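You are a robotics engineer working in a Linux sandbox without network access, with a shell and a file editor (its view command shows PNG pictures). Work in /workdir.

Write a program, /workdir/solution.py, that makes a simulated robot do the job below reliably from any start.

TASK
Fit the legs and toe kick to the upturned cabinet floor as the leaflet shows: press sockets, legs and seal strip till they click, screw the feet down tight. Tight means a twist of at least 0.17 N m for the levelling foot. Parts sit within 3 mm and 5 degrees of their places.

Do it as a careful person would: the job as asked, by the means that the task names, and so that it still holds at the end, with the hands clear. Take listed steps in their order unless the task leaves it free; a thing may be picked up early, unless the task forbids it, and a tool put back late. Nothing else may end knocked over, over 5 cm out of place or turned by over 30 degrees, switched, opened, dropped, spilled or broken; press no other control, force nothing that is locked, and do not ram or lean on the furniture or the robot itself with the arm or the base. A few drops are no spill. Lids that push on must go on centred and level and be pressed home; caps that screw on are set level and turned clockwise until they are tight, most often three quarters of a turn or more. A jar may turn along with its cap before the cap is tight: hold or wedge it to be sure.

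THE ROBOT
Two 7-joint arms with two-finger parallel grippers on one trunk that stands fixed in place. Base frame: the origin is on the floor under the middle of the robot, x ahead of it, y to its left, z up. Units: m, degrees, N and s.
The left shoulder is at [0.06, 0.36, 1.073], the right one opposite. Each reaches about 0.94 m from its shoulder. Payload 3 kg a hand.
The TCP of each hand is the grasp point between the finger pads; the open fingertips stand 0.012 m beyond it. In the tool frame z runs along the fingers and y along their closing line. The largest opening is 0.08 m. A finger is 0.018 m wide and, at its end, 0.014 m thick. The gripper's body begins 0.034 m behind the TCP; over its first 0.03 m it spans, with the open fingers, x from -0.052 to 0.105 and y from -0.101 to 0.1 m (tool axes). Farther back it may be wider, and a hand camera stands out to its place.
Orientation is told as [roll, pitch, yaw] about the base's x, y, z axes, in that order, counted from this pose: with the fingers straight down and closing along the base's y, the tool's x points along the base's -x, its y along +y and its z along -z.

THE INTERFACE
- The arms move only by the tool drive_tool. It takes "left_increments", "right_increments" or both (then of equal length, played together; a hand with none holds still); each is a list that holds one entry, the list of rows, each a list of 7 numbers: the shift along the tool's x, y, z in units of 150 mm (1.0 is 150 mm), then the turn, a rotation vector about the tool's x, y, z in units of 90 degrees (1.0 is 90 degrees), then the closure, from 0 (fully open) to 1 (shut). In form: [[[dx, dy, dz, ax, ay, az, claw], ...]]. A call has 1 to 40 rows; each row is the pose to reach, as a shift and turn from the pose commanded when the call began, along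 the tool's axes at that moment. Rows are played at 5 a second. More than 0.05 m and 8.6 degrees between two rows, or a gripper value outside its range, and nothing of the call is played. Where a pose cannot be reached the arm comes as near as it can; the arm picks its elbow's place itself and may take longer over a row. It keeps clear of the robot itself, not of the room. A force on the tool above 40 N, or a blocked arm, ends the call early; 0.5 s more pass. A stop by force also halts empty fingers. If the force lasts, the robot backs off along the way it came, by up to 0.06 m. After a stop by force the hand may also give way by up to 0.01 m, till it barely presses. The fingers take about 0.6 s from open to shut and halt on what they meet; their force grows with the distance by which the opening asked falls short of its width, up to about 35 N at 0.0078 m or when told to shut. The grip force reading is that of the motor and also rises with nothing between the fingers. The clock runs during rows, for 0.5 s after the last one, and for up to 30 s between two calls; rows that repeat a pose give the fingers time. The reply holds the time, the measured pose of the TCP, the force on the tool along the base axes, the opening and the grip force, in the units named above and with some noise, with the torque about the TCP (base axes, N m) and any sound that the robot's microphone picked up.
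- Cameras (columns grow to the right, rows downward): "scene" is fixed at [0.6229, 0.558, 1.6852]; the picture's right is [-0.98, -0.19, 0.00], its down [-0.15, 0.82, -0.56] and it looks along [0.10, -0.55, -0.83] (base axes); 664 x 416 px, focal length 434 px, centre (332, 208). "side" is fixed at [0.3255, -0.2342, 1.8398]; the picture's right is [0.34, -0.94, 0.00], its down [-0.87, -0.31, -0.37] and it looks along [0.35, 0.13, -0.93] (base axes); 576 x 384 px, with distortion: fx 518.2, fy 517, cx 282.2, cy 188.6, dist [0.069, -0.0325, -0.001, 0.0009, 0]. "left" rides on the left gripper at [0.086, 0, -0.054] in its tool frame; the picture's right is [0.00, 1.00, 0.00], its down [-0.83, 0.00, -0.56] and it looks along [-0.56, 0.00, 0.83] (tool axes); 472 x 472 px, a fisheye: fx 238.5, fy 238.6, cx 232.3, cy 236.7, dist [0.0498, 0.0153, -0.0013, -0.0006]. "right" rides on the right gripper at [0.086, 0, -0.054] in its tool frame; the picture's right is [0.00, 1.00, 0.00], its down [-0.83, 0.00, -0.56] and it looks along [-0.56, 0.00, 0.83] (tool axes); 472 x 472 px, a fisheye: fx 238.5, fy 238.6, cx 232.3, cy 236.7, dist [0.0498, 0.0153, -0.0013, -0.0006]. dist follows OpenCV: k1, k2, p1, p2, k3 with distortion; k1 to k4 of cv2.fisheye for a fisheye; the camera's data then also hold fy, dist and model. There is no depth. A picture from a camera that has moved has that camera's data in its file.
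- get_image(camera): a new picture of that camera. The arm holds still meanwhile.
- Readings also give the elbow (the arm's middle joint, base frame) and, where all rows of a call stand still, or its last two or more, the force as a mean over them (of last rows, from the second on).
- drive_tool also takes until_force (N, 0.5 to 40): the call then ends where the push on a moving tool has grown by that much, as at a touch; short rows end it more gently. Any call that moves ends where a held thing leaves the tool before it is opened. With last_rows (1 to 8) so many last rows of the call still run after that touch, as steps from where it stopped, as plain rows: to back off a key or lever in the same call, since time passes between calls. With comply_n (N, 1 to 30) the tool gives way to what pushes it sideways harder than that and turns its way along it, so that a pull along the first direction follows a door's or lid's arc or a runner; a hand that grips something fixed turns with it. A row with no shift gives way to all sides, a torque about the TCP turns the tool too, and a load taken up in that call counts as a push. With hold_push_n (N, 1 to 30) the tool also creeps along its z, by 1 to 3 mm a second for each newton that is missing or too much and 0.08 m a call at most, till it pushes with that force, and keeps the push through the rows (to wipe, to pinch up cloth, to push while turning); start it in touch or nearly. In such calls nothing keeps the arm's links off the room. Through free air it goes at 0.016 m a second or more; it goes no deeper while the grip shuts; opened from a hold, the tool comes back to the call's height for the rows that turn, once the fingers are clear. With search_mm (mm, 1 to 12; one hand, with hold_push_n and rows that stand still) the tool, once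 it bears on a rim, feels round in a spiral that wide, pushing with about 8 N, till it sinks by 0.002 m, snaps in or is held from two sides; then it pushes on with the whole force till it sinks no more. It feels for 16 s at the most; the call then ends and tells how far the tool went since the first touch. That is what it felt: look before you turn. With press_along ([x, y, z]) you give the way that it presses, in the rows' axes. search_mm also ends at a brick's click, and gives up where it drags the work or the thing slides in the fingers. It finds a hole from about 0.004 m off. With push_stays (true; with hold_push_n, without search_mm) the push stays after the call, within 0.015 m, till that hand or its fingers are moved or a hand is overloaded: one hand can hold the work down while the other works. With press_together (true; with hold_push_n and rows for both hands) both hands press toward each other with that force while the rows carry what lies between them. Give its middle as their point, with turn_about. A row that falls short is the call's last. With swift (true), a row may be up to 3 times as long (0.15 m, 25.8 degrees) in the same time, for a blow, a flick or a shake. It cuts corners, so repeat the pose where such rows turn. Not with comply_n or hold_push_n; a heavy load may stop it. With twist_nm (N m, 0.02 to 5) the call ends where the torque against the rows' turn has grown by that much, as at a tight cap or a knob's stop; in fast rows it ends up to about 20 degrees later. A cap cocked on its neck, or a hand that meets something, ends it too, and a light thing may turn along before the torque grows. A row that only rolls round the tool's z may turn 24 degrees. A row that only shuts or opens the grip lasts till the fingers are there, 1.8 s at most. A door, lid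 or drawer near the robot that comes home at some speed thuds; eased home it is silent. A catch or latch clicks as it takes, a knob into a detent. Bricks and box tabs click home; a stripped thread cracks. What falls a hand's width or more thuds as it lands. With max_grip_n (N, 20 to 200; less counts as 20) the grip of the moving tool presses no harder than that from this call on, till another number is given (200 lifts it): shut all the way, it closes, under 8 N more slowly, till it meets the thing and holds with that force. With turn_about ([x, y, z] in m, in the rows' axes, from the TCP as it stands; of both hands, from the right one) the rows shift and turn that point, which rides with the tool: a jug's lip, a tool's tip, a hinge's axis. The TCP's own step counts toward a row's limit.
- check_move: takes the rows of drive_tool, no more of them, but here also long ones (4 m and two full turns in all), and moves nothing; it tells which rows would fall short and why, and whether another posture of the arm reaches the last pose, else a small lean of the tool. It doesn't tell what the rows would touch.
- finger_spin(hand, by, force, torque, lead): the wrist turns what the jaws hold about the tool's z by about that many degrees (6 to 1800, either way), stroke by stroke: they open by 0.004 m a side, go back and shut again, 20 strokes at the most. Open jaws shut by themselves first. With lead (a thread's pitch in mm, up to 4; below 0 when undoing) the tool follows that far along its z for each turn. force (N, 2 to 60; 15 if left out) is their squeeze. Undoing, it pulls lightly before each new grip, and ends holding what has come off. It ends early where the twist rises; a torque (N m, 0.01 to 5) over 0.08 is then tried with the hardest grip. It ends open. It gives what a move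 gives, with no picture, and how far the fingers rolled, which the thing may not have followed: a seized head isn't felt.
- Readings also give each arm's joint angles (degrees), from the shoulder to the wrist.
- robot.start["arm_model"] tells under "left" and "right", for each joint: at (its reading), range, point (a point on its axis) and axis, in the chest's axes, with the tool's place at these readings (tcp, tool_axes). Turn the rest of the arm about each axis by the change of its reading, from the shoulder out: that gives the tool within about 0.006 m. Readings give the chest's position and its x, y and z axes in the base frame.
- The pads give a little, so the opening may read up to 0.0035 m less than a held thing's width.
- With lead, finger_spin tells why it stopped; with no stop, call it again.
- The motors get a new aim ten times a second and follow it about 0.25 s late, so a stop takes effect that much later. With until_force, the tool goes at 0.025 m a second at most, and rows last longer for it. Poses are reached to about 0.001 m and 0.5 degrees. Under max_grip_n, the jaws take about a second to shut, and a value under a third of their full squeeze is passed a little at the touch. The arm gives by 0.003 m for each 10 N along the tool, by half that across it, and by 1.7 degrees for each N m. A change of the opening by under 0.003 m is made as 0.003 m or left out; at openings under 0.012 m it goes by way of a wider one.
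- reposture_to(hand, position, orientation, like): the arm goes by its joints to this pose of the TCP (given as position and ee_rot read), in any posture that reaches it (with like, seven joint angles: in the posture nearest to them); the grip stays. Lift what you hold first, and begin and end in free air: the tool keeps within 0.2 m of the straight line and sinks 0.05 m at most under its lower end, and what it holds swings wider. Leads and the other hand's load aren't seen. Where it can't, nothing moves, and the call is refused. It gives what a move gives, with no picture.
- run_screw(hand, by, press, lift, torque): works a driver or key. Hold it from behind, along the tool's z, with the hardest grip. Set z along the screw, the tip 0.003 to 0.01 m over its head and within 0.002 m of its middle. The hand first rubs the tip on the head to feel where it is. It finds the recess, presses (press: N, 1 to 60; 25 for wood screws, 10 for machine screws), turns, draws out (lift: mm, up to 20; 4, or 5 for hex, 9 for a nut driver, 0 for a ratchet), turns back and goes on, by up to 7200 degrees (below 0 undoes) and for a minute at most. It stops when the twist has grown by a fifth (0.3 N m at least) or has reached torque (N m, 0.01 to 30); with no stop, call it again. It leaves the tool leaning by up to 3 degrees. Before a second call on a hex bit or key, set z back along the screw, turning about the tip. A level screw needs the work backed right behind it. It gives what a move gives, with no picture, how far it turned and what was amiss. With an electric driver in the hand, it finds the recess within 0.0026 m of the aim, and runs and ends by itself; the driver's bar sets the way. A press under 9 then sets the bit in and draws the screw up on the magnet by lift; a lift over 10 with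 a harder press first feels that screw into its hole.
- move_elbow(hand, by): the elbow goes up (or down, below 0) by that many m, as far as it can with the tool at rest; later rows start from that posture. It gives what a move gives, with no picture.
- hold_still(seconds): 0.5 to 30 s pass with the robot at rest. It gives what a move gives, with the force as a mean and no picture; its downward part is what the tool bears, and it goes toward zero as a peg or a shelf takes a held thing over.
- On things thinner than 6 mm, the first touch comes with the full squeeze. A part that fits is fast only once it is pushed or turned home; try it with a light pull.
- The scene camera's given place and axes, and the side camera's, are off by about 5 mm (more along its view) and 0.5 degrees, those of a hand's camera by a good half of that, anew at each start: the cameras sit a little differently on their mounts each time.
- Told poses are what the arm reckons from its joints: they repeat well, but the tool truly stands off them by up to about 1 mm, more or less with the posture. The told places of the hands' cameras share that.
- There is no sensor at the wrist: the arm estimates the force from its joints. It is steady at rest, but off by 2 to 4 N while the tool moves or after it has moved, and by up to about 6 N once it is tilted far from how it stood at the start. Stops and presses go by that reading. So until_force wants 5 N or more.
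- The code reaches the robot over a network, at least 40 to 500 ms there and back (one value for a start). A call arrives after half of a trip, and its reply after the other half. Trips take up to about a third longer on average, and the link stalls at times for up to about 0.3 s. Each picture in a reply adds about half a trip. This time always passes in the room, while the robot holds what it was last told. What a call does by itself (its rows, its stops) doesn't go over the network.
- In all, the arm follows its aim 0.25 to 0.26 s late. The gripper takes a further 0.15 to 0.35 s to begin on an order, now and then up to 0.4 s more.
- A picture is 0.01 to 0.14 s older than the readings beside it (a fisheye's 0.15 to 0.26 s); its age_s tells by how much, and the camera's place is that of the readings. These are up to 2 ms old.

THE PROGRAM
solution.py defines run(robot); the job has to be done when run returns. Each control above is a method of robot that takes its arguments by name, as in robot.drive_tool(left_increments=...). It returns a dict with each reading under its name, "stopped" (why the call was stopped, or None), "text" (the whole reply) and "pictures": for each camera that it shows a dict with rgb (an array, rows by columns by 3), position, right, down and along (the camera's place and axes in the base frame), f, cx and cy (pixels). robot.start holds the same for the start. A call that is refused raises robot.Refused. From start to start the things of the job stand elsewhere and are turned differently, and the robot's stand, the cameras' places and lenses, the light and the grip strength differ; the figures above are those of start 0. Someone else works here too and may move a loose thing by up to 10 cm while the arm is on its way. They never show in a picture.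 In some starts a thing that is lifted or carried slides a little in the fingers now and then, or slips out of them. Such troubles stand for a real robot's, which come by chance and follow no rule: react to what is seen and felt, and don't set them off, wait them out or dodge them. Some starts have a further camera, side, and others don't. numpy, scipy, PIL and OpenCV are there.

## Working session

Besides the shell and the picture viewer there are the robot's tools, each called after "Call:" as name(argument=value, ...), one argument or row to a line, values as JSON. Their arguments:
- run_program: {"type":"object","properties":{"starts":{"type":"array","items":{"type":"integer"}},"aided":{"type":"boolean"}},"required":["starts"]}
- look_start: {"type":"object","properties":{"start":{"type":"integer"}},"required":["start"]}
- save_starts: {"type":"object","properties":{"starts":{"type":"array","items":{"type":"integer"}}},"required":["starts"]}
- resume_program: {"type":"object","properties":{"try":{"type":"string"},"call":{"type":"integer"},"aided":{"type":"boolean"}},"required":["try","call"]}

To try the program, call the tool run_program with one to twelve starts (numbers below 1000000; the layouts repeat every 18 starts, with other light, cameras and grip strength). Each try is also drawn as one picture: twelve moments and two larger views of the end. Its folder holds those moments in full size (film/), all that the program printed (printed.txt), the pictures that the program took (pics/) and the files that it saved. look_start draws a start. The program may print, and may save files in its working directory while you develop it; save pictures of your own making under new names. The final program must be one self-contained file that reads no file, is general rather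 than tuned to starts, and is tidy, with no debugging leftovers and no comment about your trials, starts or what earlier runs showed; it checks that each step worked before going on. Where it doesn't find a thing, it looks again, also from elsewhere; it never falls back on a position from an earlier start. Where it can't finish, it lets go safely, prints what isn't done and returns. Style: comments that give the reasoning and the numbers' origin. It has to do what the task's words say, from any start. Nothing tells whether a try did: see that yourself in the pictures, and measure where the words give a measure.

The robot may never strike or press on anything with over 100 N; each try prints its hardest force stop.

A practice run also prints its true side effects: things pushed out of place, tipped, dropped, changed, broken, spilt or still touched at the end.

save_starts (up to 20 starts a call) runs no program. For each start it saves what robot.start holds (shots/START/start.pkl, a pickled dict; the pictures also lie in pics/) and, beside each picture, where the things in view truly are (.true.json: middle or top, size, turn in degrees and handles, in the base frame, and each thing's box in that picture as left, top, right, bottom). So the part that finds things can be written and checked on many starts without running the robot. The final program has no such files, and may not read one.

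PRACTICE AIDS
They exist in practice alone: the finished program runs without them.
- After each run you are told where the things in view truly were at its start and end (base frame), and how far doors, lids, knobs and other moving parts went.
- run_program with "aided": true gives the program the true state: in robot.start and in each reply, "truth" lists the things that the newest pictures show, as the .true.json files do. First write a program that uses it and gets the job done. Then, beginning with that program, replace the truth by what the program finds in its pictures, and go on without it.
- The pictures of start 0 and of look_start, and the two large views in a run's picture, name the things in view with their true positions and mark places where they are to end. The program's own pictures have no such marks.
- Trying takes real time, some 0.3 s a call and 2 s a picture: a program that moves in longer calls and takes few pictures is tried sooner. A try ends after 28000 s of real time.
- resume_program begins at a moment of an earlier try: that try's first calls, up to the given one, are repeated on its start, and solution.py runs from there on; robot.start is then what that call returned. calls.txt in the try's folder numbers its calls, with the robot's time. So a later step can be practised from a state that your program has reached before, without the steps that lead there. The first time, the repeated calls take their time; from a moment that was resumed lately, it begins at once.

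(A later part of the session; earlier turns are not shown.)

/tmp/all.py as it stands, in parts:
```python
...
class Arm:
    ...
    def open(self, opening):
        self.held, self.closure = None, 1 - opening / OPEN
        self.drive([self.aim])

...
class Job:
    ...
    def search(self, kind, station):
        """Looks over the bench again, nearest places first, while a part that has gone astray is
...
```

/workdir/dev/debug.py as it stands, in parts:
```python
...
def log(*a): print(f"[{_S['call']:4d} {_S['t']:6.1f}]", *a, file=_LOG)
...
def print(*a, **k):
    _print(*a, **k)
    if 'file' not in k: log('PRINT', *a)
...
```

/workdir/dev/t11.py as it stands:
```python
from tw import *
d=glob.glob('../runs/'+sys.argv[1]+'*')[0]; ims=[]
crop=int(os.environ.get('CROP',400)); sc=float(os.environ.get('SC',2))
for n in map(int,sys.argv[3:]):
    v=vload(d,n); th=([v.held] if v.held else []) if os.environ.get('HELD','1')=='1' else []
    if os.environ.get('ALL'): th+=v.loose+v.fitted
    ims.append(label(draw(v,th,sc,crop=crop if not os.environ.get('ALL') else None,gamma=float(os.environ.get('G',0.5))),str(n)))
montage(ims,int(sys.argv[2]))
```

View /workdir/v/a.png

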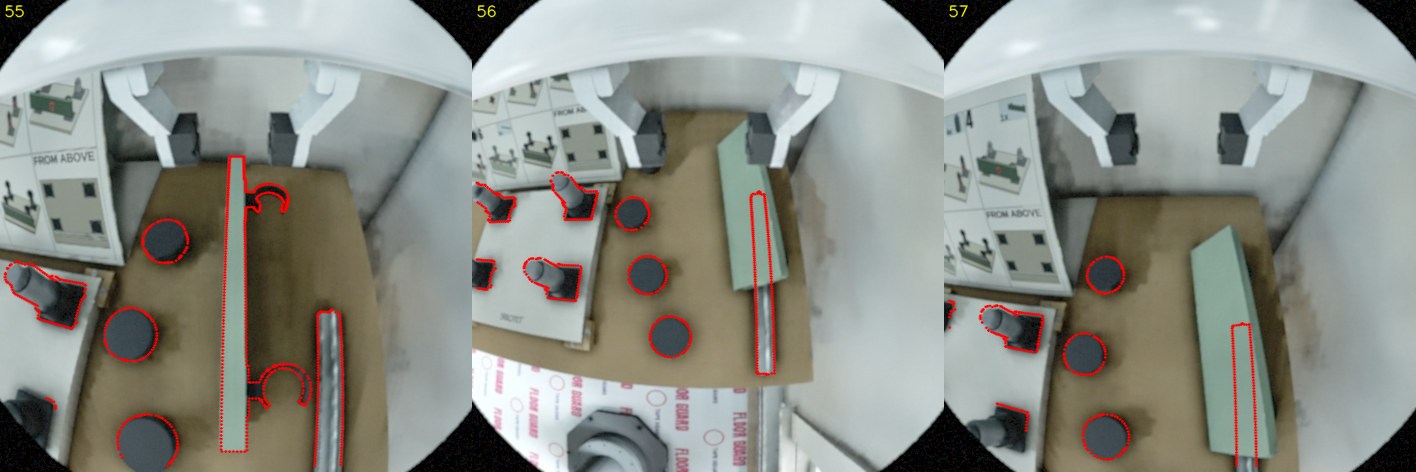

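```bash
cd /workdir/dev; python3 t50.py 045_start56 2>&1 | tail -3 | cut -c1-250; n=$(grep "toe kick slipped" /workdir/runs/045_start56/log.txt | cut -c2-5); ./C 045_start56 $((n-8)) $((n+125)) | grep -v "move_elbow\|> survey\|< survey\|> choose\|> back" | sed "s/ J \[.*sw -*[0-9]*//; s/ T \[[^]]*\]//; s/'stops so far': '[^']*'//; s/spread.*seen/seen/" | awk '!($0 ~ /\. r [0-9]+ \[/ && $0 ~ / 9[0-9][0-9]\.[0-9 ]\]/)' | cut -c1-230 | head -110
```

```text
045_start56 takes 27 #10 the toe kick r0.77>0.78 d[10  0] dyaw 0
[ 330 552.5] look 47 right 
[ 331 555.1] . r 6 [ 834. -428.6 835.2] [0.0, 0.2, 177.1] F [-0.1, -0.8, 1.4] o 0.0299 0.1 
[ 332 557.7] . r 10 {'until_force': 7} [ 834.2 -429.4 790.6] [0.2, 0.0, 177.5] F [0.1, -1.2, 0.0] o 0.0299 0.0 
[ 333 559.0] . r 2 {'max_grip_n': 200} [ 834.1 -429.4 790.5] [0.2, 0.0, 177.5] F [-0.5, -1.1, -0.1] o 0.0159 37.3 
[ 334 560.4] . r 4 [ 833.9 -429.2 825.3] [0.2, -0.1, 177.5] F [0.6, -0.8, -2.9] o 0.0159 38.5 
[ 335 560.4] look 48 right HELD r toe kick err(tool) [ 0.1 -0.5 0.5] tilt 0 vs 0 yaw -0
[ 335 560.4] hold 48 toe kick moved [-0.9 0.6 0.6] 0.5 sup 0.80
[ 335 560.4] ADVANCE toe kick None
[ 335 560.4] > install right None [604.36 -85.49 808.52] lean [-0.2 -0.43] yaw 90.1 0
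[ 335 560.4] > set_on right None [604.36 -85.49 808.52] lean [-0.2 -0.43] yaw 90.1
[ 336 564.5] . r 6 [ 814.9 -401.2 855.4] [0.2, 0.3, 170.2] F [0.2, -0.2, 0.3] o 0.0 29.5 STOP  3 (right hand): the held thing left the tool; the commanded pose is now
[ 336 564.5] PRINT Trouble: the toe kick slipped out of the right hand.
[ 337 565.6] . r 1 [ 815. -401.4 855.3] [0.2, 0.3, 170.2] F [0.2, -0.3, 0.1] o 0.0351 0.1 {'heard': 'thud, thud'} 
[ 338 566.9] ADVANCE toe kick None
[ 344 575.5] look 49 right 
[ 346 577.8] look 50 right 
[ 351 583.7] look 51 right 
[ 351 583.7] found toe kick90@[ 824.4 -486.3 751.5] 0.90
[ 356 620.2] look 52 right 
[ 360 625.2] look 53 right 
[ 364 630.8] look 54 right 
[ 364 630.8] found 
[ 367 663.4] look 55 right 
[ 371 668.8] look 56 right 
[ 375 673.7] look 57 right 
[ 375 673.7] found 
[ 376 691.6] . r 6 [ 658.2 -447.9 1005.7] [-3.8, 5.8, 77.4] F [-0.4, 0.7, 0.8] o 0.0351 0.1 
[ 377 693.5] . r 6 [ 649.3 -438.7 1020.5] [-3.2, 1.2, 38.8] F [0.5, 0.2, -0.1] o 0.0351 0.1 
[ 378 695.7] . r 8 [ 640.2 -429.9 1029.9] [-0.1, -0.1, -0.1] F [1.7, -0.8, 0.8] o 0.0351 0.0 
[ 379 698.3] . l 6 [ 611.2 380.7 1011.7] [0.0, 3.4, -0.3] F [-1.5, 1.9, -1.4] o 0.0447 0.0 
[ 380 700.2] . l 6 [623.6 163.7 999.4] [-0.2, 6.9, 0.1] F [-0.2, 0.5, 0.5] o 0.0447 0.1 
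[ 381 702.9] . l 7 [635.4 -15.2 988. ] [0.0, 10.0, -0.3] F [0.8, 1.3, 0.3] o 0.0447 0.0 
[ 382 702.9] look 58 left 
[ 383 704.9] . l 6 [665. -2.3 988.1] [-0.3, 8.0, -33.4] F [-1.1, 0.4, 1.2] o 0.0447 0.1 
[ 384 706.6] . l 6 [699.6 12.9 987.8] [0.1, 9.4, -73.3] F [0.1, 0.5, -0.4] o 0.0447 0.0 
[ 385 707.8] . l 3 [706.4 15.3 987.8] [-0.1, 9.8, -80.0] F [-1.2, 1.0, -0.7] o 0.0447 0.0 
[ 386 707.8] look 59 left 
[ 387 709.7] . l 6 [668.7 -16.5 988.3] [-2.3, 7.8, -47.2] F [-1.0, 1.6, 0.4] o 0.0447 0.0 
[ 388 711.4] . l 6 [623.5 -53.1 987.9] [-4.4, 12.4, -8.1] F [0.2, 1.3, 0.6] o 0.0447 0.1 
[ 389 713.4] . l 7 [586.1 -85.2 988.3] [0.1, 20.0, 25.0] F [-0.7, 4.2, -0.1] o 0.0447 0.1 
[ 390 713.4] look 60 left 
[ 390 713.4] found 
[ 391 737.8] . l 6 [625.2 87.4 988.1] [-1.4, 13.9, 10.7] F [0.7, 2.4, -0.3] o 0.0447 0.1 
[ 392 739.5] . l 6 [656.6 225.2 988.5] [0.2, 10.2, 0.1] F [-0.5, 1.7, -0.7] o 0.0447 0.0 
[ 393 739.5] look 61 left 
[ 394 741.8] . l 8 [815.6 225.1 988.8] [0.0, 0.0, -0.1] F [-1.7, 2.1, -0.4] o 0.0447 0.0 
[ 395 741.8] look 62 left 
[ 396 743.7] . l 6 [790.7 245.1 988.8] [3.1, 3.0, -31.6] F [-1.5, 2.1, 0.3] o 0.0447 0.1 
[ 397 745.5] . l 6 [761.2 270.4 988.1] [1.1, 8.8, -68.7] F [-0.2, 3.6, -0.1] o 0.0447 0.0 
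[ 398 746.6] . l 3 [756.5 275.3 988.3] [-0.2, 9.9, -75.0] F [-1.6, 1.3, -0.4] o 0.0447 0.1 
[ 399 746.6] look 63 left 
[ 399 746.6] found 
[ 400 765.1] . l 6 [700.2 229. 988.3] [-1.0, 8.0, -43.1] F [0.1, 3.1, 0.9] o 0.0447 0.1 
[ 401 766.8] . l 6 [632. 172.3 988.6] [-2.0, 10.8, -5.4] F [-0.4, 2.0, 2.3] o 0.0447 0.1 
[ 402 768.6] . l 6 [586.4 135.2 988.2] [-0.2, 15.1, 20.0] F [0.8, 2.7, 1.3] o 0.0447 0.1 
[ 403 768.6] look 64 left 
[ 404 770.5] . l 6 [664.5 189.2 988.3] [-2.1, 10.9, 1.8] F [0.5, 2.8, 1.5] o 0.0447 0.0 
[ 405 772.3] . l 6 [758.2 252.7 988.1] [-1.2, 6.5, -19.3] F [-2.2, 2.5, 0.0] o 0.0447 0.0 
[ 406 773.8] . l 5 [805.1 285.1 988.2] [0.2, 4.8, -30.0] F [-2.0, 1.2, 0.2] o 0.0447 0.0 
[ 407 773.8] look 65 left 
[ 408 775.7] . l 6 [747.3 285. 988.6] [1.6, 5.0, -63.4] F [1.0, 0.8, -0.2] o 0.0447 0.0 
[ 409 777.5] . l 6 [677.5 284.9 988.1] [0.8, 9.2, -103.3] F [-1.4, 1.0, 1.6] o 0.0447 0.2 
[ 410 778.6] . l 3 [666.3 285.4 988.7] [-0.1, 9.9, -110.2] F [-0.7, 1.4, 0.0] o 0.0447 0.1 
[ 411 778.6] look 66 left 
[ 411 778.6] found 
[ 411 778.6] < choose_grasp Grasp(right toe kick90@[ 823.8 -485.7 751.5] g1 [ 725.52 -486.11 782.21] lean [-0.01 -0.1 ] yaw -95.7 cost 19) 0.4s 
[ 411 778.6] > take Grasp(right toe kick90@[ 823.8 -485.7 751.5] g1 [ 725.52 -486.11 782.21] lean [-0.01 -0.1 ] yaw -95.7 cost 19)
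[ 412 798.3] . l 6 [ 646.9 365.4 1001.4] [3.9, 5.9, -77.3] F [-0.9, 1.6, 0.4] o 0.0447 0.0 
[ 413 800.1] . l 6 [ 623.6 462.6 1012.3] [3.5, 1.1, -38.7] F [-1.1, 0.9, -0.5] o 0.0447 0.1 
[ 414 802.2] . l 8 [ 600.6 560. 1019.9] [0.0, 0.1, -0.1] F [-0.1, 1.4, 0.2] o 0.0447 0.1 
[ 415 804.4] . r 6 [ 668.7 -448.7 1006.9] [-0.1, 0.2, -32.0] F [0.4, 0.2, 1.2] o 0.0461 0.0 
[ 418 808.0] look 67 right 
[ 419 810.5] . r 6 [ 726. -487.2 827. ] [-0.1, -0.1, -95.6] F [-0.3, -0.3, -0.1] o 0.0461 0.1 
[ 420 812.8] . r 9 {'until_force': 7} [ 725.9 -487.8 782.1] [0.2, 0.2, -95.6] F [-0.2, 0.0, 1.3] o 0.0461 0.1 
[ 421 814.7] . r 2 {'max_grip_n': 200} [ 727.8 -486.9 788.2] [-0.4, 0.0, -95.6] F [0.1, -1.1, 2.6] o 0.0171 38.0 STOP  2 (right hand): the held thing left the tool; th
[ 421 814.7] PRINT Trouble: the right hand did not get hold of the toe kick.
[ 422 815.8] . r 1 [ 726.8 -486.8 788.1] [0.0, 0.0, -95.6] F [0.9, -0.6, 1.1] o 0.0249 0.1 {} STOP  1 (right hand): the force o
[ 423 816.9] . r 3 [ 727.8 -486.7 838.2] [0.0, 0.0, -95.6] F [0.9, -2.0, 0.1] o 0.0348 0.1 {} 
[ 423 816.9] ADVANCE toe kick None
[ 427 822.3] look 68 right 
[ 429 824.7] look 69 right 
[ 433 829.5] look 70 right 
[ 433 829.5] found toe kick90@[ 833.8 -486.6 752.3] 0.88
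[ 433 829.5] < choose_grasp Grasp(right toe kick90@[ 833.8 -486.6 752.3] g1 [ 735.53 -486.82 783.14] lean [-0. -0.03] yaw -95.7 cost 35) 0.8s 
[ 433 829.5] > take Grasp(right toe kick90@[ 833.8 -486.6 752.3] g1 [ 735.53 -486.82 783.14] lean [-0. -0.03] yaw -95.7 cost 35)
[ 439 868.4] look 71 right 
[ 440 871.0] . r 6 [ 735.6 -486.8 827.9] [-0.2, -0.1, -95.8] F [-0.3, -0.4, 1.3] o 0.0458 0.1 {} 
[ 441 873.3] . r 9 {'until_force': 7} [ 735.7 -487.4 783.9] [0.2, 0.2, -95.2] F [1.2, -0.3, 1.3] o 0.0458 0.0 {} 
[ 442 875.0] . r 2 {'max_grip_n': 200} [ 735.5 -487. 784.2] [0.2, 0.2, -95.3] F [1.1, -0.5, 4.1] o 0.0371 38.4 {} 
[ 442 875.0] PRINT Trouble: the right hand did not get hold of the toe kick.
[ 443 876.0] . r 1 [ 735.7 -487.2 783. ] [0.2, 0.2, -95.3] F [1.4, -0.3, 1.6] o 0.047 0.1 {} 
[ 445 878.2] . r 3 [ 735.5 -486.6 833.3] [0.2, 0.2, -95.3] F [0.7, 0.0, -0.1] o 0.047 0.1 {} 
[ 445 878.2] ADVANCE toe kick None
[ 449 883.5] look 72 right 
[ 451 885.7] look 73 right 
[ 455 890.5] look 74 right 
[ 455 890.5] found toe kick89@[ 831.1 -485.7 752.6] 0.86
[ 455 890.5] < choose_grasp Grasp(right toe kick89@[ 831.1 -485.7 752.6] g1 [ 732.91 -485.6 783.76] lean [0. 0.02] yaw -95.7 cost 55) 1.5s 
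[ 455 890.5] > take Grasp(right toe kick89@[ 831.1 -485.7 752.6] g1 [ 732.91 -485.6 783.76] lean [0. 0.02] yaw -95.7 cost 55)
[ 461 929.2] look 75 right 
```

```bash
cd /workdir/dev; ./C 045_start56 461 510 | grep -v "move_elbow\|> survey\|< survey\|> choose\|> back" | sed "s/ J \[.*sw -*[0-9]*//; s/ T \[[^]]*\]//; s/'stops so far': '[^']*'//; s/spread.*seen/seen/" | awk '!($0 ~ /\. r [0-9]+ \[/ && $0 ~ / 9[0-9][0-9]\.[0-9 ]\]/)' | cut -c1-200 | head -36; ALL=1 SC=1 python3 t11.py 045_start56 3 47 48 49 51 67 71
```

```text
[ 461 929.2] look 75 right 
[ 463 934.0] . r 9 {'until_force': 7} [ 733.5 -485.1 783.4] [0.0, 0.0, -95.5] F [0.4, -0.4, 0.8] o 0.047 0.0 {} 
[ 464 935.9] . r 2 {'max_grip_n': 200} [ 733.5 -485.6 784.4] [0.0, 0.0, -95.7] F [1.0, -0.9, 3.3] o 0.0368 37.6 {} 
[ 464 935.9] PRINT Trouble: the right hand did not get hold of the toe kick.
[ 466 938.0] ADVANCE toe kick None
[ 470 943.5] look 76 right 
[ 472 945.8] look 77 right 
[ 476 950.6] look 78 right 
[ 476 950.6] found toe kick89@[ 828.8 -485.4 752.6] 0.88
[ 476 950.6] < choose_grasp Grasp(right toe kick89@[ 828.8 -485.4 752.6] g1 [ 730.79 -483.18 783.17] lean [-29.84 3.06] yaw -95.9 cost 59) 1.7s 
[ 476 950.6] > take Grasp(right toe kick89@[ 828.8 -485.4 752.6] g1 [ 730.79 -483.18 783.17] lean [-29.84 3.06] yaw -95.9 cost 59)
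[ 482 989.5] look 79 right 
[ 485 995.2] . r 9 {'until_force': 7} [ 730.7 -484.8 783.6] [-0.2, -30.1, -95.6] F [-0.7, 0.3, 1.6] o 0.047 0.1 {} 
[ 486 997.1] . r 2 {'max_grip_n': 200} [ 730.8 -484.7 783.8] [-0.1, -30.1, -95.9] F [0.1, 0.0, 1.5] o 0.0386 38.0 {} 
[ 486 997.1] PRINT Trouble: the right hand did not get hold of the toe kick.
[ 488 999.4] ADVANCE toe kick None
[ 492 1004.8] look 80 right 
[ 494 1007.0] look 81 right 
[ 498 1011.9] look 82 right 
[ 498 1011.9] found toe kick90@[ 825.9 -485.6 752.2] 0.93
[ 498 1011.9] < choose_grasp Grasp(right toe kick90@[ 825.9 -485.6 752.2] g1 [ 727.53 -485.94 782.86] lean [ 9.93 -1.2 ] yaw -95.9 cost 68) 1.7s 
[ 498 1011.9] > take Grasp(right toe kick90@[ 825.9 -485.6 752.2] g1 [ 727.53 -485.94 782.86] lean [ 9.93 -1.2 ] yaw -95.9 cost 68)
[ 498 1011.9] PRINT Trouble: no free way for the right arm.
[ 500 1044.0] . r 3 [ 757.1 -436.6 1037.4] [-0.1, 10.0, 75.0] F [0.5, 0.7, 0.8] o 0.0586 0.0 {} 
[ 500 1044.0] ADVANCE toe kick None
[ 500 1044.0] < choose_grasp Grasp(right toe kick90@[ 825.9 -485.6 752.2] g1 [ 727.53 -485.94 782.86] lean [ 9.93 -1.2 ] yaw -95.9 cost 68) 1.9s 
[ 500 1044.0] > take Grasp(right toe kick90@[ 825.9 -485.6 752.2] g1 [ 727.53 -485.94 782.86] lean [ 9.93 -1.2 ] yaw -95.9 cost 68)
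[ 500 1044.0] PRINT Trouble: no free way for the right arm.
[ 500 1044.0] ADVANCE toe kick None
[ 500 1044.0] < choose_grasp Grasp(right toe kick90@[ 825.9 -485.6 752.2] g1 [ 727.53 -485.94 782.86] lean [ 9.93 -1.2 ] yaw -95.9 cost 68) 1.9s 
[ 500 1044.0] > take Grasp(right toe kick90@[ 825.9 -485.6 752.2] g1 [ 727.53 -485.94 782.86] lean [ 9.93 -1.2 ] yaw -95.9 cost 68)
[ 500 1044.0] PRINT Trouble: no free way for the right arm.
[ 500 1044.0] ADVANCE toe kick None
[ 500 1044.0] < choose_grasp Grasp(right toe kick90@[ 825.9 -485.6 752.2] g1 [ 727.53 -485.94 782.86] lean [ 9.93 -1.2 ] yaw -95.9 cost 68) 1.7s 
[ 500 1044.0] > take Grasp(right toe kick90@[ 825.9 -485.6 752.2] g1 [ 727.53 -485.94 782.86] lean [ 9.93 -1.2 ] yaw -95.9 cost 68)
[ 500 1044.0] PRINT Trouble: no free way for the right arm.
```

View /workdir/v/a.png

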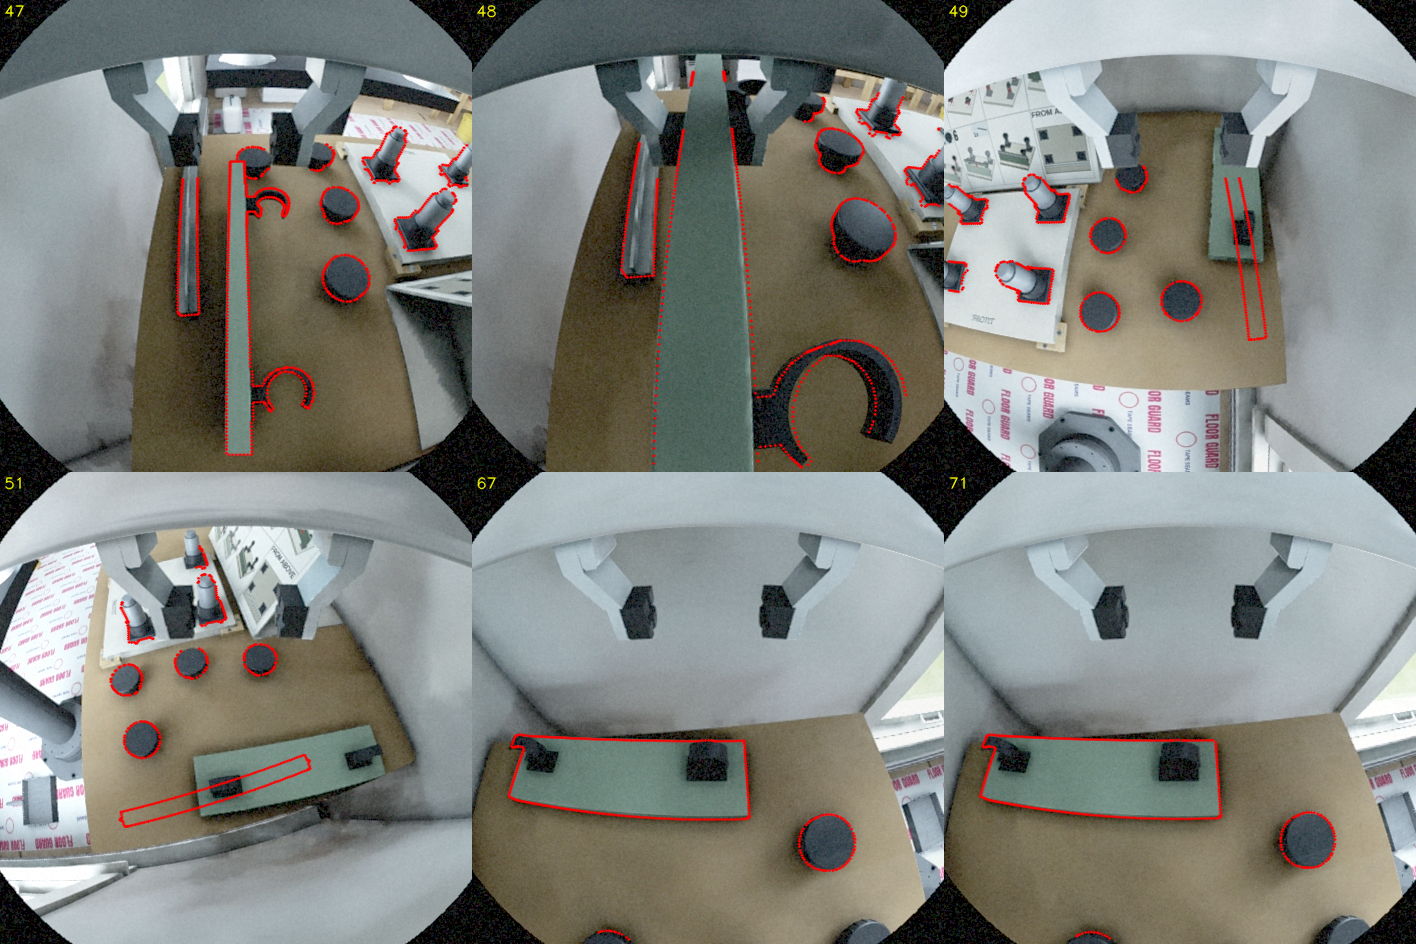

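```bash
cd /workdir/runs; for f in */log.txt; do grep -A25 "> take Grasp(.* toe kick[0-9]*@.* g[12] " $f | grep "> take\|max_grip" | sed "s/ J \[.*sw -*[0-9]*//; s/ T \[[^]]*\]//" | cut -c1-170 | sed "s|^|${f%/*} |"; done | head -50
```

```text
045_start56 [ 411  778.6] > take Grasp(right toe kick90@[ 823.8 -485.7  751.5] g1 [ 725.52 -486.11  782.21] lean [-0.01 -0.1 ] yaw -95.7 cost 19)
045_start56 [ 421  814.7]     . r 2 {'max_grip_n': 200} [ 727.8 -486.9  788.2] [-0.4, 0.0, -95.6] F [0.1, -1.1, 2.6] o 0.0171 38.0  STOP stopped in row 2 (right hand): the held thing
045_start56 [ 433  829.5] > take Grasp(right toe kick90@[ 833.8 -486.6  752.3] g1 [ 735.53 -486.82  783.14] lean [-0.   -0.03] yaw -95.7 cost 35)
045_start56 [ 442  875.0]     . r 2 {'max_grip_n': 200} [ 735.5 -487.   784.2] [0.2, 0.2, -95.3] F [1.1, -0.5, 4.1] o 0.0371 38.4 {'stops so far': '1, the hardest at 40 N'} 
045_start56 [ 455  890.5] > take Grasp(right toe kick89@[ 831.1 -485.7  752.6] g1 [ 732.91 -485.6   783.76] lean [0.   0.02] yaw -95.7 cost 55)
045_start56 [ 464  935.9]     . r 2 {'max_grip_n': 200} [ 733.5 -485.6  784.4] [0.0, 0.0, -95.7] F [1.0, -0.9, 3.3] o 0.0368 37.6 {'stops so far': '1, the hardest at 40 N'} 
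045_start56 [ 476  950.6] > take Grasp(right toe kick89@[ 828.8 -485.4  752.6] g1 [ 730.79 -483.18  783.17] lean [-29.84   3.06] yaw -95.9 cost 59)
045_start56 [ 486  997.1]     . r 2 {'max_grip_n': 200} [ 730.8 -484.7  783.8] [-0.1, -30.1, -95.9] F [0.1, 0.0, 1.5] o 0.0386 38.0 {'stops so far': '1, the hardest at 40 N'} 
045_start56 [ 498 1011.9] > take Grasp(right toe kick90@[ 825.9 -485.6  752.2] g1 [ 727.53 -485.94  782.86] lean [ 9.93 -1.2 ] yaw -95.9 cost 68)
045_start56 [ 500 1044.0] > take Grasp(right toe kick90@[ 825.9 -485.6  752.2] g1 [ 727.53 -485.94  782.86] lean [ 9.93 -1.2 ] yaw -95.9 cost 68)
045_start56 [ 500 1044.0] > take Grasp(right toe kick90@[ 825.9 -485.6  752.2] g1 [ 727.53 -485.94  782.86] lean [ 9.93 -1.2 ] yaw -95.9 cost 68)
045_start56 [ 500 1044.0] > take Grasp(right toe kick90@[ 825.9 -485.6  752.2] g1 [ 727.53 -485.94  782.86] lean [ 9.93 -1.2 ] yaw -95.9 cost 68)
045_start56 [ 500 1044.0] > take Grasp(right toe kick90@[ 825.9 -485.6  752.2] g1 [ 727.53 -485.94  782.86] lean [ 9.93 -1.2 ] yaw -95.9 cost 68)
045_start56 [ 500 1044.0] > take Grasp(right toe kick90@[ 825.9 -485.6  752.2] g1 [ 727.53 -485.94  782.86] lean [ 9.93 -1.2 ] yaw -95.9 cost 68)
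045_start56 [ 500 1044.0] > take Grasp(right toe kick90@[ 825.9 -485.6  752.2] g1 [ 727.53 -485.94  782.86] lean [ 9.93 -1.2 ] yaw -95.9 cost 68)
045_start56 [ 500 1044.0] > take Grasp(right toe kick90@[ 825.9 -485.6  752.2] g1 [ 727.53 -485.94  782.86] lean [ 9.93 -1.2 ] yaw -95.9 cost 68)
045_start56 [ 500 1044.0] > take Grasp(right toe kick90@[ 825.9 -485.6  752.2] g1 [ 727.53 -485.94  782.86] lean [ 9.93 -1.2 ] yaw -95.9 cost 68)
045_start56 [ 500 1044.0] > take Grasp(right toe kick90@[ 825.9 -485.6  752.2] g1 [ 727.53 -485.94  782.86] lean [ 9.93 -1.2 ] yaw -95.9 cost 68)
045_start56 [ 500 1044.0] > take Grasp(right toe kick90@[ 825.9 -485.6  752.2] g1 [ 727.53 -485.94  782.86] lean [ 9.93 -1.2 ] yaw -95.9 cost 68)
045_start56 [ 500 1044.0] > take Grasp(right toe kick90@[ 825.9 -485.6  752.2] g1 [ 727.53 -485.94  782.86] lean [ 9.93 -1.2 ] yaw -95.9 cost 68)
045_start56 [ 500 1044.0] > take Grasp(right toe kick90@[ 825.9 -485.6  752.2] g1 [ 727.53 -485.94  782.86] lean [ 9.93 -1.2 ] yaw -95.9 cost 68)
045_start56 [ 500 1044.0] > take Grasp(right toe kick90@[ 825.9 -485.6  752.2] g1 [ 727.53 -485.94  782.86] lean [ 9.93 -1.2 ] yaw -95.9 cost 68)
```

```bash
cd /workdir/dev; W=260 ./T 045_start68 "did not get there" 12 16 | cut -c1-260 | head -50;  W=260 ./T 045_start64 "refused" 4 2 | cut -c1-260 | head -16
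```

```text
--- 045_start68 27
[ 15 23.5] look 4 right 
[ 16 26.6] . r 6 [ 669.4 -118.5 865. ] [-2.4, 6.2, 49.9] F [-0.6, 1.2, 0.6] o 0.08 0.1 
[ 17 28.3] . r 4 [ 653.6 -118. 872.3] [0.0, 10.1, 69.8] F [0.1, 0.9, 0.9] o 0.08 0.0 
[ 18 28.3] look 5 right 
[ 19 31.1] . r 6 [ 668.8 -118.7 881.8] [-1.1, 9.4, 107.0] F [-2.0, 0.0, 0.5] o 0.08 0.0 
[ 20 33.7] . r 8 [ 686.7 -118.5 891.9] [0.0, 15.1, 150.0] F [0.8, 0.2, 0.2] o 0.08 0.1 
[ 21 33.7] look 6 right 
[ 22 37.3] . r 6 [ 657.2 -113.6 857.8] [-6.2, 7.2, 109.8] F [-0.5, 0.5, 0.7] o 0.0 23.5 
[ 23 39.4] . r 6 [ 626.3 -108.8 823.1] [-3.9, 0.9, 71.2] F [-0.6, -0.1, 0.8] o 0.0 23.4 
[ 24 41.7] . r 7 [ 606.3 -105.6 761.5] [0.1, 0.2, 45.1] F [-1.1, -1.1, 2.8] o 0.0 23.4 
[ 25 44.4] . r 12 {'until_force': 5} [ 607.6 -105.3 750.2] [0.1, 0.2, 45.2] F [-2.1, -0.1, 1.5] o 0.0 23.8 STOP  9 (right hand): touch
[ 26 46.0] . r 7 {'until_force': 5} [ 607.2 -105.9 750.4] [0.0, 0.0, 45.2] F [-1.3, 0.3, 0.3] o 0.0 23.7 STOP  3 (right hand): touch
[ 27 47.6] . r 2 [ 607. -106. 750.4] [0.0, 0.1, 45.2] F [-1.7, -0.3, 1.3] o 0.0 0.2 {} STOP  1 (right hand): the force on the tool passed its limit at 40
[ 27 47.6] PRINT Trouble: the right arm did not get there ( 1 (right hand): the force on the tool passed its limit at 40 N (the readings are from after the stop); the commanded pose is now the measured one).
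[ 27 47.6] > back_off
[ 28 49.4] . r 1 [ 607.1 -106. 750.4] [0.0, 0.1, 45.2] F [-1.7, -0.2, 0.8] o 0.0351 0.1 {} 
[ 29 51.0] . r 3 [ 607.6 -105.7 800.5] [0.0, 0.1, 45.1] F [0.0, 0.5, 0.3] o 0.0351 0.1 {} 
[ 29 51.0] > set_up
[ 30 53.3] . r 6 [ 534.4 -138.9 1009.9] [0.0, -0.1, 11.1] F [-1.1, 2.2, 0.3] o 0.0351 0.0 {} 
[ 31 54.8] . r 3 [ 509.6 -150.3 1079.6] [0.1, 0.1, 0.1] F [1.1, 0.9, 0.7] o 0.0351 0.0 {} 
[ 32 54.8] look 7 right 
[ 33 58.4] . r 6 [601.2 -58.6 966. ] [-0.2, 6.7, 0.0] F [-1.2, 0.6, 1.4] o 0.0351 0.1 {} 
[ 34 60.2] . r 4 [647.6 -13.7 908.4] [0.1, 9.9, 0.0] F [-1.4, -0.5, 0.9] o 0.0351 0.1 {} 
[ 35 60.2] look 8 right 
[ 36 63.0] . r 5 [ 647.6 -153.6 909.1] [0.2, 9.8, 0.0] F [-1.0, -0.3, 0.9] o 0.0351 0.1 {} 
[ 37 63.0] look 9 right 
[ 38 65.8] . r 6 [ 664.4 -115.3 882. ] [-0.1, 9.3, -37.7] F [-1.0, -0.4, 2.2] o 0.0351 0.1 {} 
[ 39 67.4] . r 3 [ 668.9 -101.8 873. ] [0.1, 10.0, -50.0] F [-0.6, -0.8, 2.6] o 0.0351 0.1 {} 
[ 40 67.4] look 10 right 
[ 41 70.3] . r 6 [ 691.4 -112.4 859. ] [2.1, 2.7, -9.8] F [-0.3, -0.1, 2.2] o 0.0351 0.1 {} 
[ 42 72.1] . r 4 [ 702.6 -118. 851.3] [0.0, 0.1, 10.2] F [-2.1, -0.4, 0.9] o 0.0351 0.0 {} 
[ 43 72.1] look 11 right 
--- 045_start64 324
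[ 320 727.5] . l 6 [584.7 145. 799.9] [24.7, 33.3, -124.9] F [1.5, -0.9, -0.8] o 0.0473 0.1 
[ 321 728.9] . l move_elbow {'hand': 'left', 'by': 0.3} [584.8 145.2 800.1] [24.6, 33.5, -125.0] F [1.9, -1.4, -1.3] o 0.0473 0.1 
[ 322 731.2] . l 6 [598.5 148.2 804.4] [28.5, 9.6, -91.6] F [1.9, 0.5, -0.3] o 0.0473 0.1 
[ 323 733.5] . l 6 [611.7 152.4 808.1] [18.5, -6.2, -56.6] F [1.2, 0.4, -0.5] o 0.0473 0.1 
[ 324 734.9] . l 6 [612. 154.9 806.5] [16.3, -8.4, -50.1] F [0.2, -0.6, 0.9] o 0.0473 0.0 
[ 324 734.9] PRINT Trouble: the robot refused: row 1 steps farther than a row can; nothing moved.
[ 324 734.9] > back_off
[ 325 736.7] . l 1 [612. 154.8 806.6] [16.3, -8.4, -50.1] F [0.2, -0.7, 0.8] o 0.0572 0.0 
[ 326 738.0] . l 3 [600.2 153.5 838. ] [16.9, -9.4, -50.2] F [2.4, 0.4, -0.4] o 0.0572 0.0 
```

```bash
cd /workdir/dev; n=$(grep "socket slipped" /workdir/runs/045_start68/log.txt | cut -c2-5); ./C 045_start68 $((n-14)) $((n+3)) | sed "s/ J \[.*sw -*[0-9]*//; s/ T \[[^]]*\]//; s/'stops so far': '[^']*'//; s/spread.*seen/seen/" | cut -c1-220; echo; ./C 045_start64 312 324 | grep -v "move_elbow" | sed "s/ T \[[^]]*\]//" | cut -c1-260
```

```text
[ 120 245.6] . l 6 [716.1 183.1 895.5] [-0.9, -3.8, -20.4] F [-0.4, 1.1, -1.1] o 0.0538 0.1 {} 
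[ 121 247.8] . l 6 [652.9 389. 970.1] [-0.5, -1.7, -9.2] F [-1.3, -0.3, 0.7] o 0.0538 0.1 {} 
[ 122 250.2] . l 7 [ 601. 559.8 1020.6] [-0.1, 0.3, 0.1] F [0.7, 0.4, -0.2] o 0.0538 0.0 {} 
[ 123 253.0] . r 6 [ 625.1 -346.3 1009.7] [-0.1, -0.3, 20.6] F [-0.6, 0.1, 0.8] o 0.055 0.1 {} 
[ 124 255.1] . r 6 [ 605.9 -245.8 969.3] [-0.2, 0.0, 45.6] F [-0.3, -0.9, 1.5] o 0.055 0.0 {} 
[ 125 257.3] . r 6 [ 588.3 -145.4 929.1] [-0.3, -0.1, 70.2] F [-0.7, -1.2, 0.7] o 0.055 0.1 {} 
[ 126 259.4] . r 6 [570. -45. 887.8] [-0.1, 0.1, 95.2] F [-1.0, -1.1, 0.6] o 0.055 0.0 {} 
[ 127 261.7] . r 6 [551.8 55.7 848.2] [0.1, -0.1, 119.7] F [-0.3, -1.7, 1.5] o 0.055 0.1 {} 
[ 128 263.7] . r 5 [541.7 105.5 814. ] [-0.1, -0.3, 132.4] F [-0.5, 1.1, 0.2] o 0.055 0.1 {} 
[ 129 263.7] look 29 right 
[ 130 266.0] . r move_elbow {'hand': 'right', 'by': 0.3} [541.7 105.3 814.1] [-0.1, -0.3, 132.4] F [0.4, 0.9, 0.0] o 0.055 0.1 {'stops so far': '1, the hardest at 40
[ 131 267.3] . r 2 [541.9 106.2 799.2] [-0.1, 0.1, 132.9] F [0.2, 1.1, 1.7] o 0.055 0.1 {} 
[ 132 270.3] . r 10 {'until_force': 7} [541.2 105.5 753.6] [-0.1, 0.1, 132.9] F [0.3, 0.4, 2.9] o 0.055 0.0 {} 
[ 133 272.6] . r 2 {'max_grip_n': 200} [541.3 105.3 753.8] [-0.1, 0.1, 132.9] F [-0.1, 0.1, 2.6] o 0.0406 46.7 {} 
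[ 134 274.5] . r 4 [541.9 105.4 789. ] [-0.1, 0.1, 132.8] F [-1.7, -0.4, -0.1] o 0.0304 0.1 {} STOP  4 (right hand): the held
[ 134 274.5] PRINT Trouble: the socket slipped out of the right hand.
[ 134 274.5] > back_off
[ 135 276.2] . r 1 [541.9 105.5 789. ] [-0.1, 0.1, 132.8] F [-1.8, -0.3, -0.2] o 0.0402 0.1 {'heard': 'thud, thud', } 
[ 136 277.9] . r 3 [541.7 105.4 839.4] [-0.1, 0.1, 132.8] F [-0.7, 0.5, -1.3] o 0.0402 0.2 {} 
[ 136 277.9] ADVANCE socket 1
[ 136 277.9] > survey left [686.68 -85.61 738.2 ] lean [0. 0.] yaw -179.8 tuple
[ 137 280.1] . r 6 [557.3 22.4 880.6] [0.1, -0.1, 112.0] F [-0.4, 1.7, 0.7] o 0.0402 0.0 {} 

[ 313 708.8] . l 8 [617. 153.8 771.2] [0.0, 49.7, -164.8] F [1.9, -1.5, -1.8] o 0.0302 43.9 J [ 76 62 -42 129 30 -22 -136] Ey 0.08 sw -36 
[ 314 713.4] . l 19 {'until_force': 5} [617.1 153.5 741.4] [0.0, 49.7, -164.8] F [1.4, -2.4, 1.5] o 0.0302 44.0 J [ 75 66 -40 126 30 -23 -134] Ey 0.07 sw -36 STOP  17 (left hand): touch
[ 315 715.0] . l 5 {'until_force': 5} [617.1 153.6 741.4] [0.0, 49.7, -164.8] F [2.1, -1.4, 0.5] o 0.0302 44.7 J [ 75 66 -40 126 30 -23 -134] Ey 0.07 sw -36 STOP  3 (left hand): touch
[ 316 716.5] . l 1 [617.1 153.5 741.4] [0.0, 49.7, -164.8] F [2.3, -1.5, 0.2] o 0.0443 0.1 J [ 75 66 -40 126 30 -23 -134] Ey 0.07 sw -36 
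[ 318 720.2] . l 4 [572.8 141.8 780.5] [0.1, 49.7, -164.8] F [2.1, -0.1, -1.1] o 0.0443 0.0 J [ 72 53 -29 130 56 -29 -164] Ey 0.09 sw -23 
[ 318 720.2] < lay_down None 4.6s 
[ 318 720.2] ADVANCE leg 3
[ 318 720.2] > choose_grasp list function 3
[ 318 720.2] < choose_grasp Grasp(left leg90@[656.9 165. 736.6] g1 [636.62 159.55 740.35] lean [0. 0.] yaw 15.0 cost 12) 3.7s 
[ 318 720.2] > take Grasp(left leg90@[656.9 165. 736.6] g1 [636.62 159.55 740.35] lean [0. 0.] yaw 15.0 cost 12)
[ 320 727.5] . l 6 [584.7 145. 799.9] [24.7, 33.3, -124.9] F [1.5, -0.9, -0.8] o 0.0473 0.1 J [ 67 45 -27 127 67 -19 -150] Ey 0.12 sw -19 
[ 322 731.2] . l 6 [598.5 148.2 804.4] [28.5, 9.6, -91.6] F [1.9, 0.5, -0.3] o 0.0473 0.1 J [ 37 42 0 106 116 -26 -180] Ey 0.2 sw 0 
[ 323 733.5] . l 6 [611.7 152.4 808.1] [18.5, -6.2, -56.6] F [1.2, 0.4, -0.5] o 0.0473 0.1 J [ 30 47 -2 88 158 -33 -190] Ey 0.22 sw -2 
[ 324 734.9] . l 6 [612. 154.9 806.5] [16.3, -8.4, -50.1] F [0.2, -0.6, 0.9] o 0.0473 0.0 J [ 30 47 -4 88 164 -33 -189] Ey 0.22 sw -3 
[ 324 734.9] PRINT Trouble: the robot refused: row 1 steps farther than a row can; nothing moved.
[ 324 734.9] > back_off
```

View /workdir/runs/045_start68/film.png

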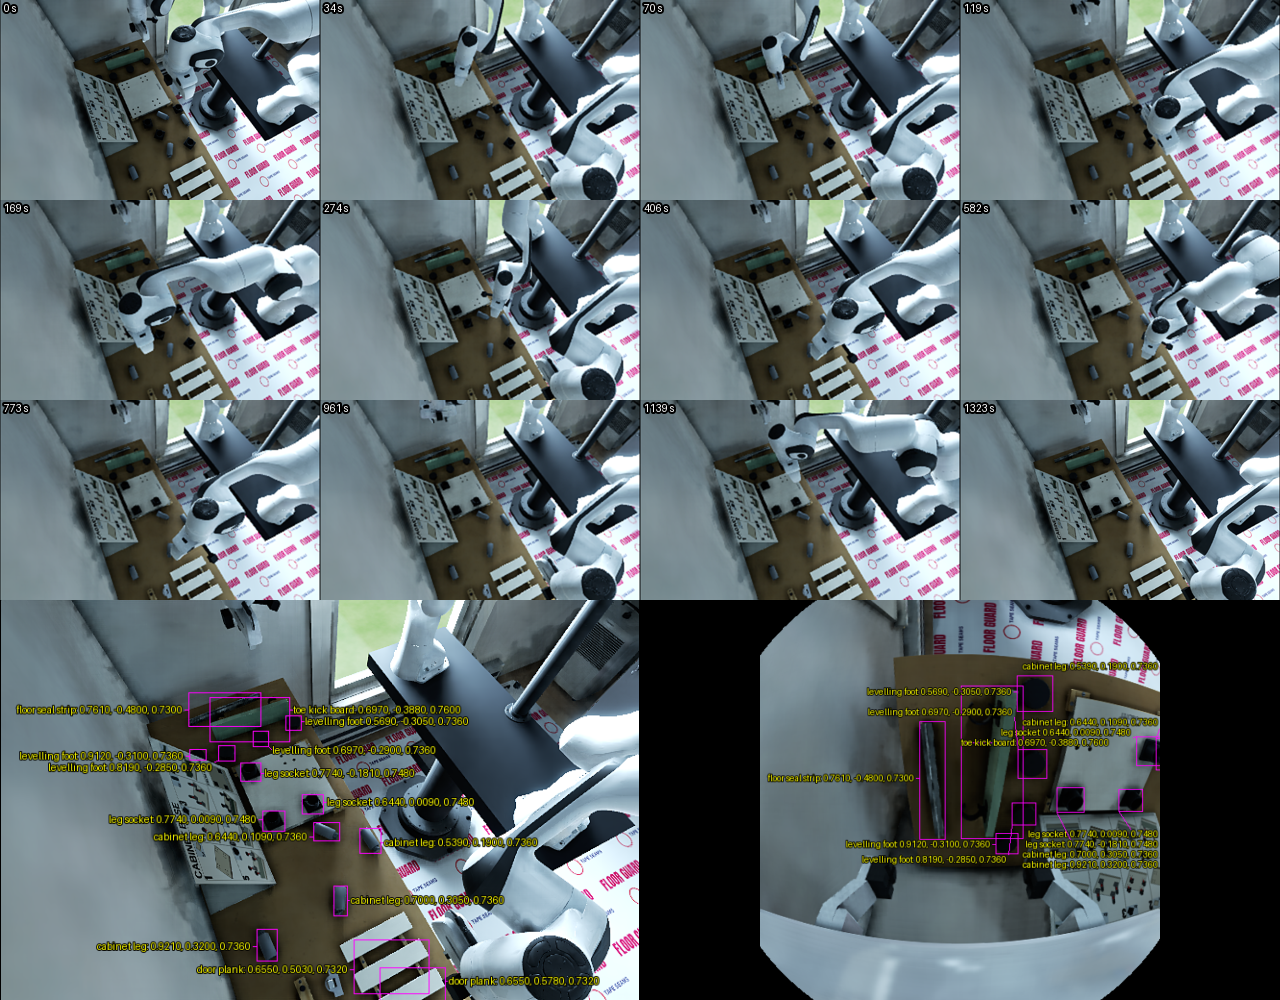

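```bash
cd /workdir/dev; cat drop.py | cut -c1-220; ls ../runs | sed 's/_start.*//' | sort | uniq -c | tr '\n' ' '; cat > t58.py <<'E'
import glob,re,sys
for f in sorted(glob.glob('../runs/0[2-9]*/log.txt')):
    L=open(f).read().split('\n')
    if any('FORCED' in l or 'DROP' in l for l in L): continue
    for i,l in enumerate(L):
        m=re.search(r'PRINT Trouble: the (.*) slipped',l)
        if m:
            p=re.search(r'\[ *([-\d.]+) +([-\d.]+) +([-\d.]+) *\] \[',L[i-1]); found=next((x for x in L[i:] if re.search(r'found.*'+m[1]+r'\d*@',x)),'')
            q=re.search(m[1]+r'(\d*)@\[ *([-\d.]+) +([-\d.]+) +([-\d.]+)',found)
            a=[float(x) for x in p.groups()] if p else [0,0,0]
            print(f.split('/')[2],m[1],a,q and (q[1],round(float(q[2])-a[0]),round(float(q[3])-a[1]),q[4]))
E
python3 t58.py | cut -c1-150 | head -60
```

```text
# development only: lets parts fall in mid carry, to exercise the recovery
_D = {'rng': None, 'n': {}}
_RATE = {'socket': 0.02, 'leg': 0.011, 'toe kick': 0.04, 'foot': 0.03, 'seal strip': 0.05}
_drive = Arm.drive
def _newdrive(self, poses, **options):
    if _D['rng'] is None:
        _D['rng'] = np.random.default_rng([SALT, int(abs(self.robot.start['right_position'][0] * 1e4 + self.robot.start['left_position'][1] * 3e4))])
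    both = all(a.held for a in _S['job'].arms)
    if self.held and not options and sys._getframe(1).f_code.co_name == 'move' and not both:
        name = self.held.kind.name
        hits = np.flatnonzero(_D['rng'].random(len(poses)) < _RATE[name])
        if len(hits) and _D['n'].get(name, 0) < 2:
            _D['n'][name] = _D['n'].get(name, 0) + 1
            held, self.held = self.held, None
            _drive(self, poses[:hits[0] + 1])
            log('DROP', name, (held.at(self.pose @ held.pose).centre * 1000).round(), f'tilt {angle((self.pose @ held.pose)[:3,2], Z):.0f}')
            self.closure = 1 - min(self.pinch + 0.012, OPEN) / OPEN; _drive(self, [self.aim] * 3)
            self.closure = 1; _drive(self, [self.aim] * 2)
            self.held = held
            return _drive(self, [self.aim])
    return _drive(self, poses, **options)
Arm.drive = _newdrive
      1 002       1 003       1 004       6 005       1 006       1 007       1 008       1 009       1 010       1 011       1 012       1 013       1 014       1 015       1 016       1 017       1 018       1 019       1 020       1 021       1 022       2 024       1 025       2 026       6 027      12 028      12 029      12 030      11 031       1 032       1 033       1 034       1 035       1 036       1 037       1 038       1 039       1 040       1 041       1 042       1 043      12 044      12 045 021_start0 leg [611.1, 209.7, 775.6] None
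024_start7 socket [862.0, 374.1, 788.4] None
027_start5 socket [694.1, -231.7, 784.5] ('', 3, 2, '759.1')
028_start14 seal strip [800.2, -478.4, 769.0] ('', -38, -2, '730.7')
028_start16 socket [756.5, 138.5, 788.5] ('', -5, -6, '740.2')
028_start17 socket [596.9, 295.2, 788.7] ('', -2, -4, '740.4')
028_start17 leg [740.6, 257.3, 818.6] ('1', 22, -66, '736.5')
028_start5 socket [707.5, -198.6, 814.5] ('', 14, 29, '759.3')
028_start9 leg [623.7, 165.3, 815.8] ('1', 26, 48, '736.4')
028_start9 seal strip [693.2, -313.5, 861.8] ('', -32, -17, '730.8')
030_start31 leg [723.4, 106.5, 818.4] ('90', -73, -39, '736.9')
030_start34 leg [534.0, 134.0, 775.1] ('90', 4, 19, '736.4')
043_start0 socket [663.9, -147.8, 815.5] ('', 13, 23, '759.')
044_start43 socket [833.7, 302.4, 815.0] ('', 21, 80, '740.')
044_start48 socket [643.7, -178.8, 804.8] ('', 8, 18, '758.')
044_start49 socket [642.4, 10.1, 813.0] ('', 0, -1, '750.2')
044_start58 leg [767.5, 241.3, 775.7] ('90', -34, 25, '735.9')
045_start56 toe kick [814.9, -401.2, 855.4] ('90', 10, -85, '751.5')
045_start60 socket [768.0, -175.6, 813.4] ('', -42, 49, '758.3')
045_start62 socket [782.3, 246.0, 813.2] ('180', -33, 122, '740.8')
045_start68 socket [541.9, 105.4, 789.0] None
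```

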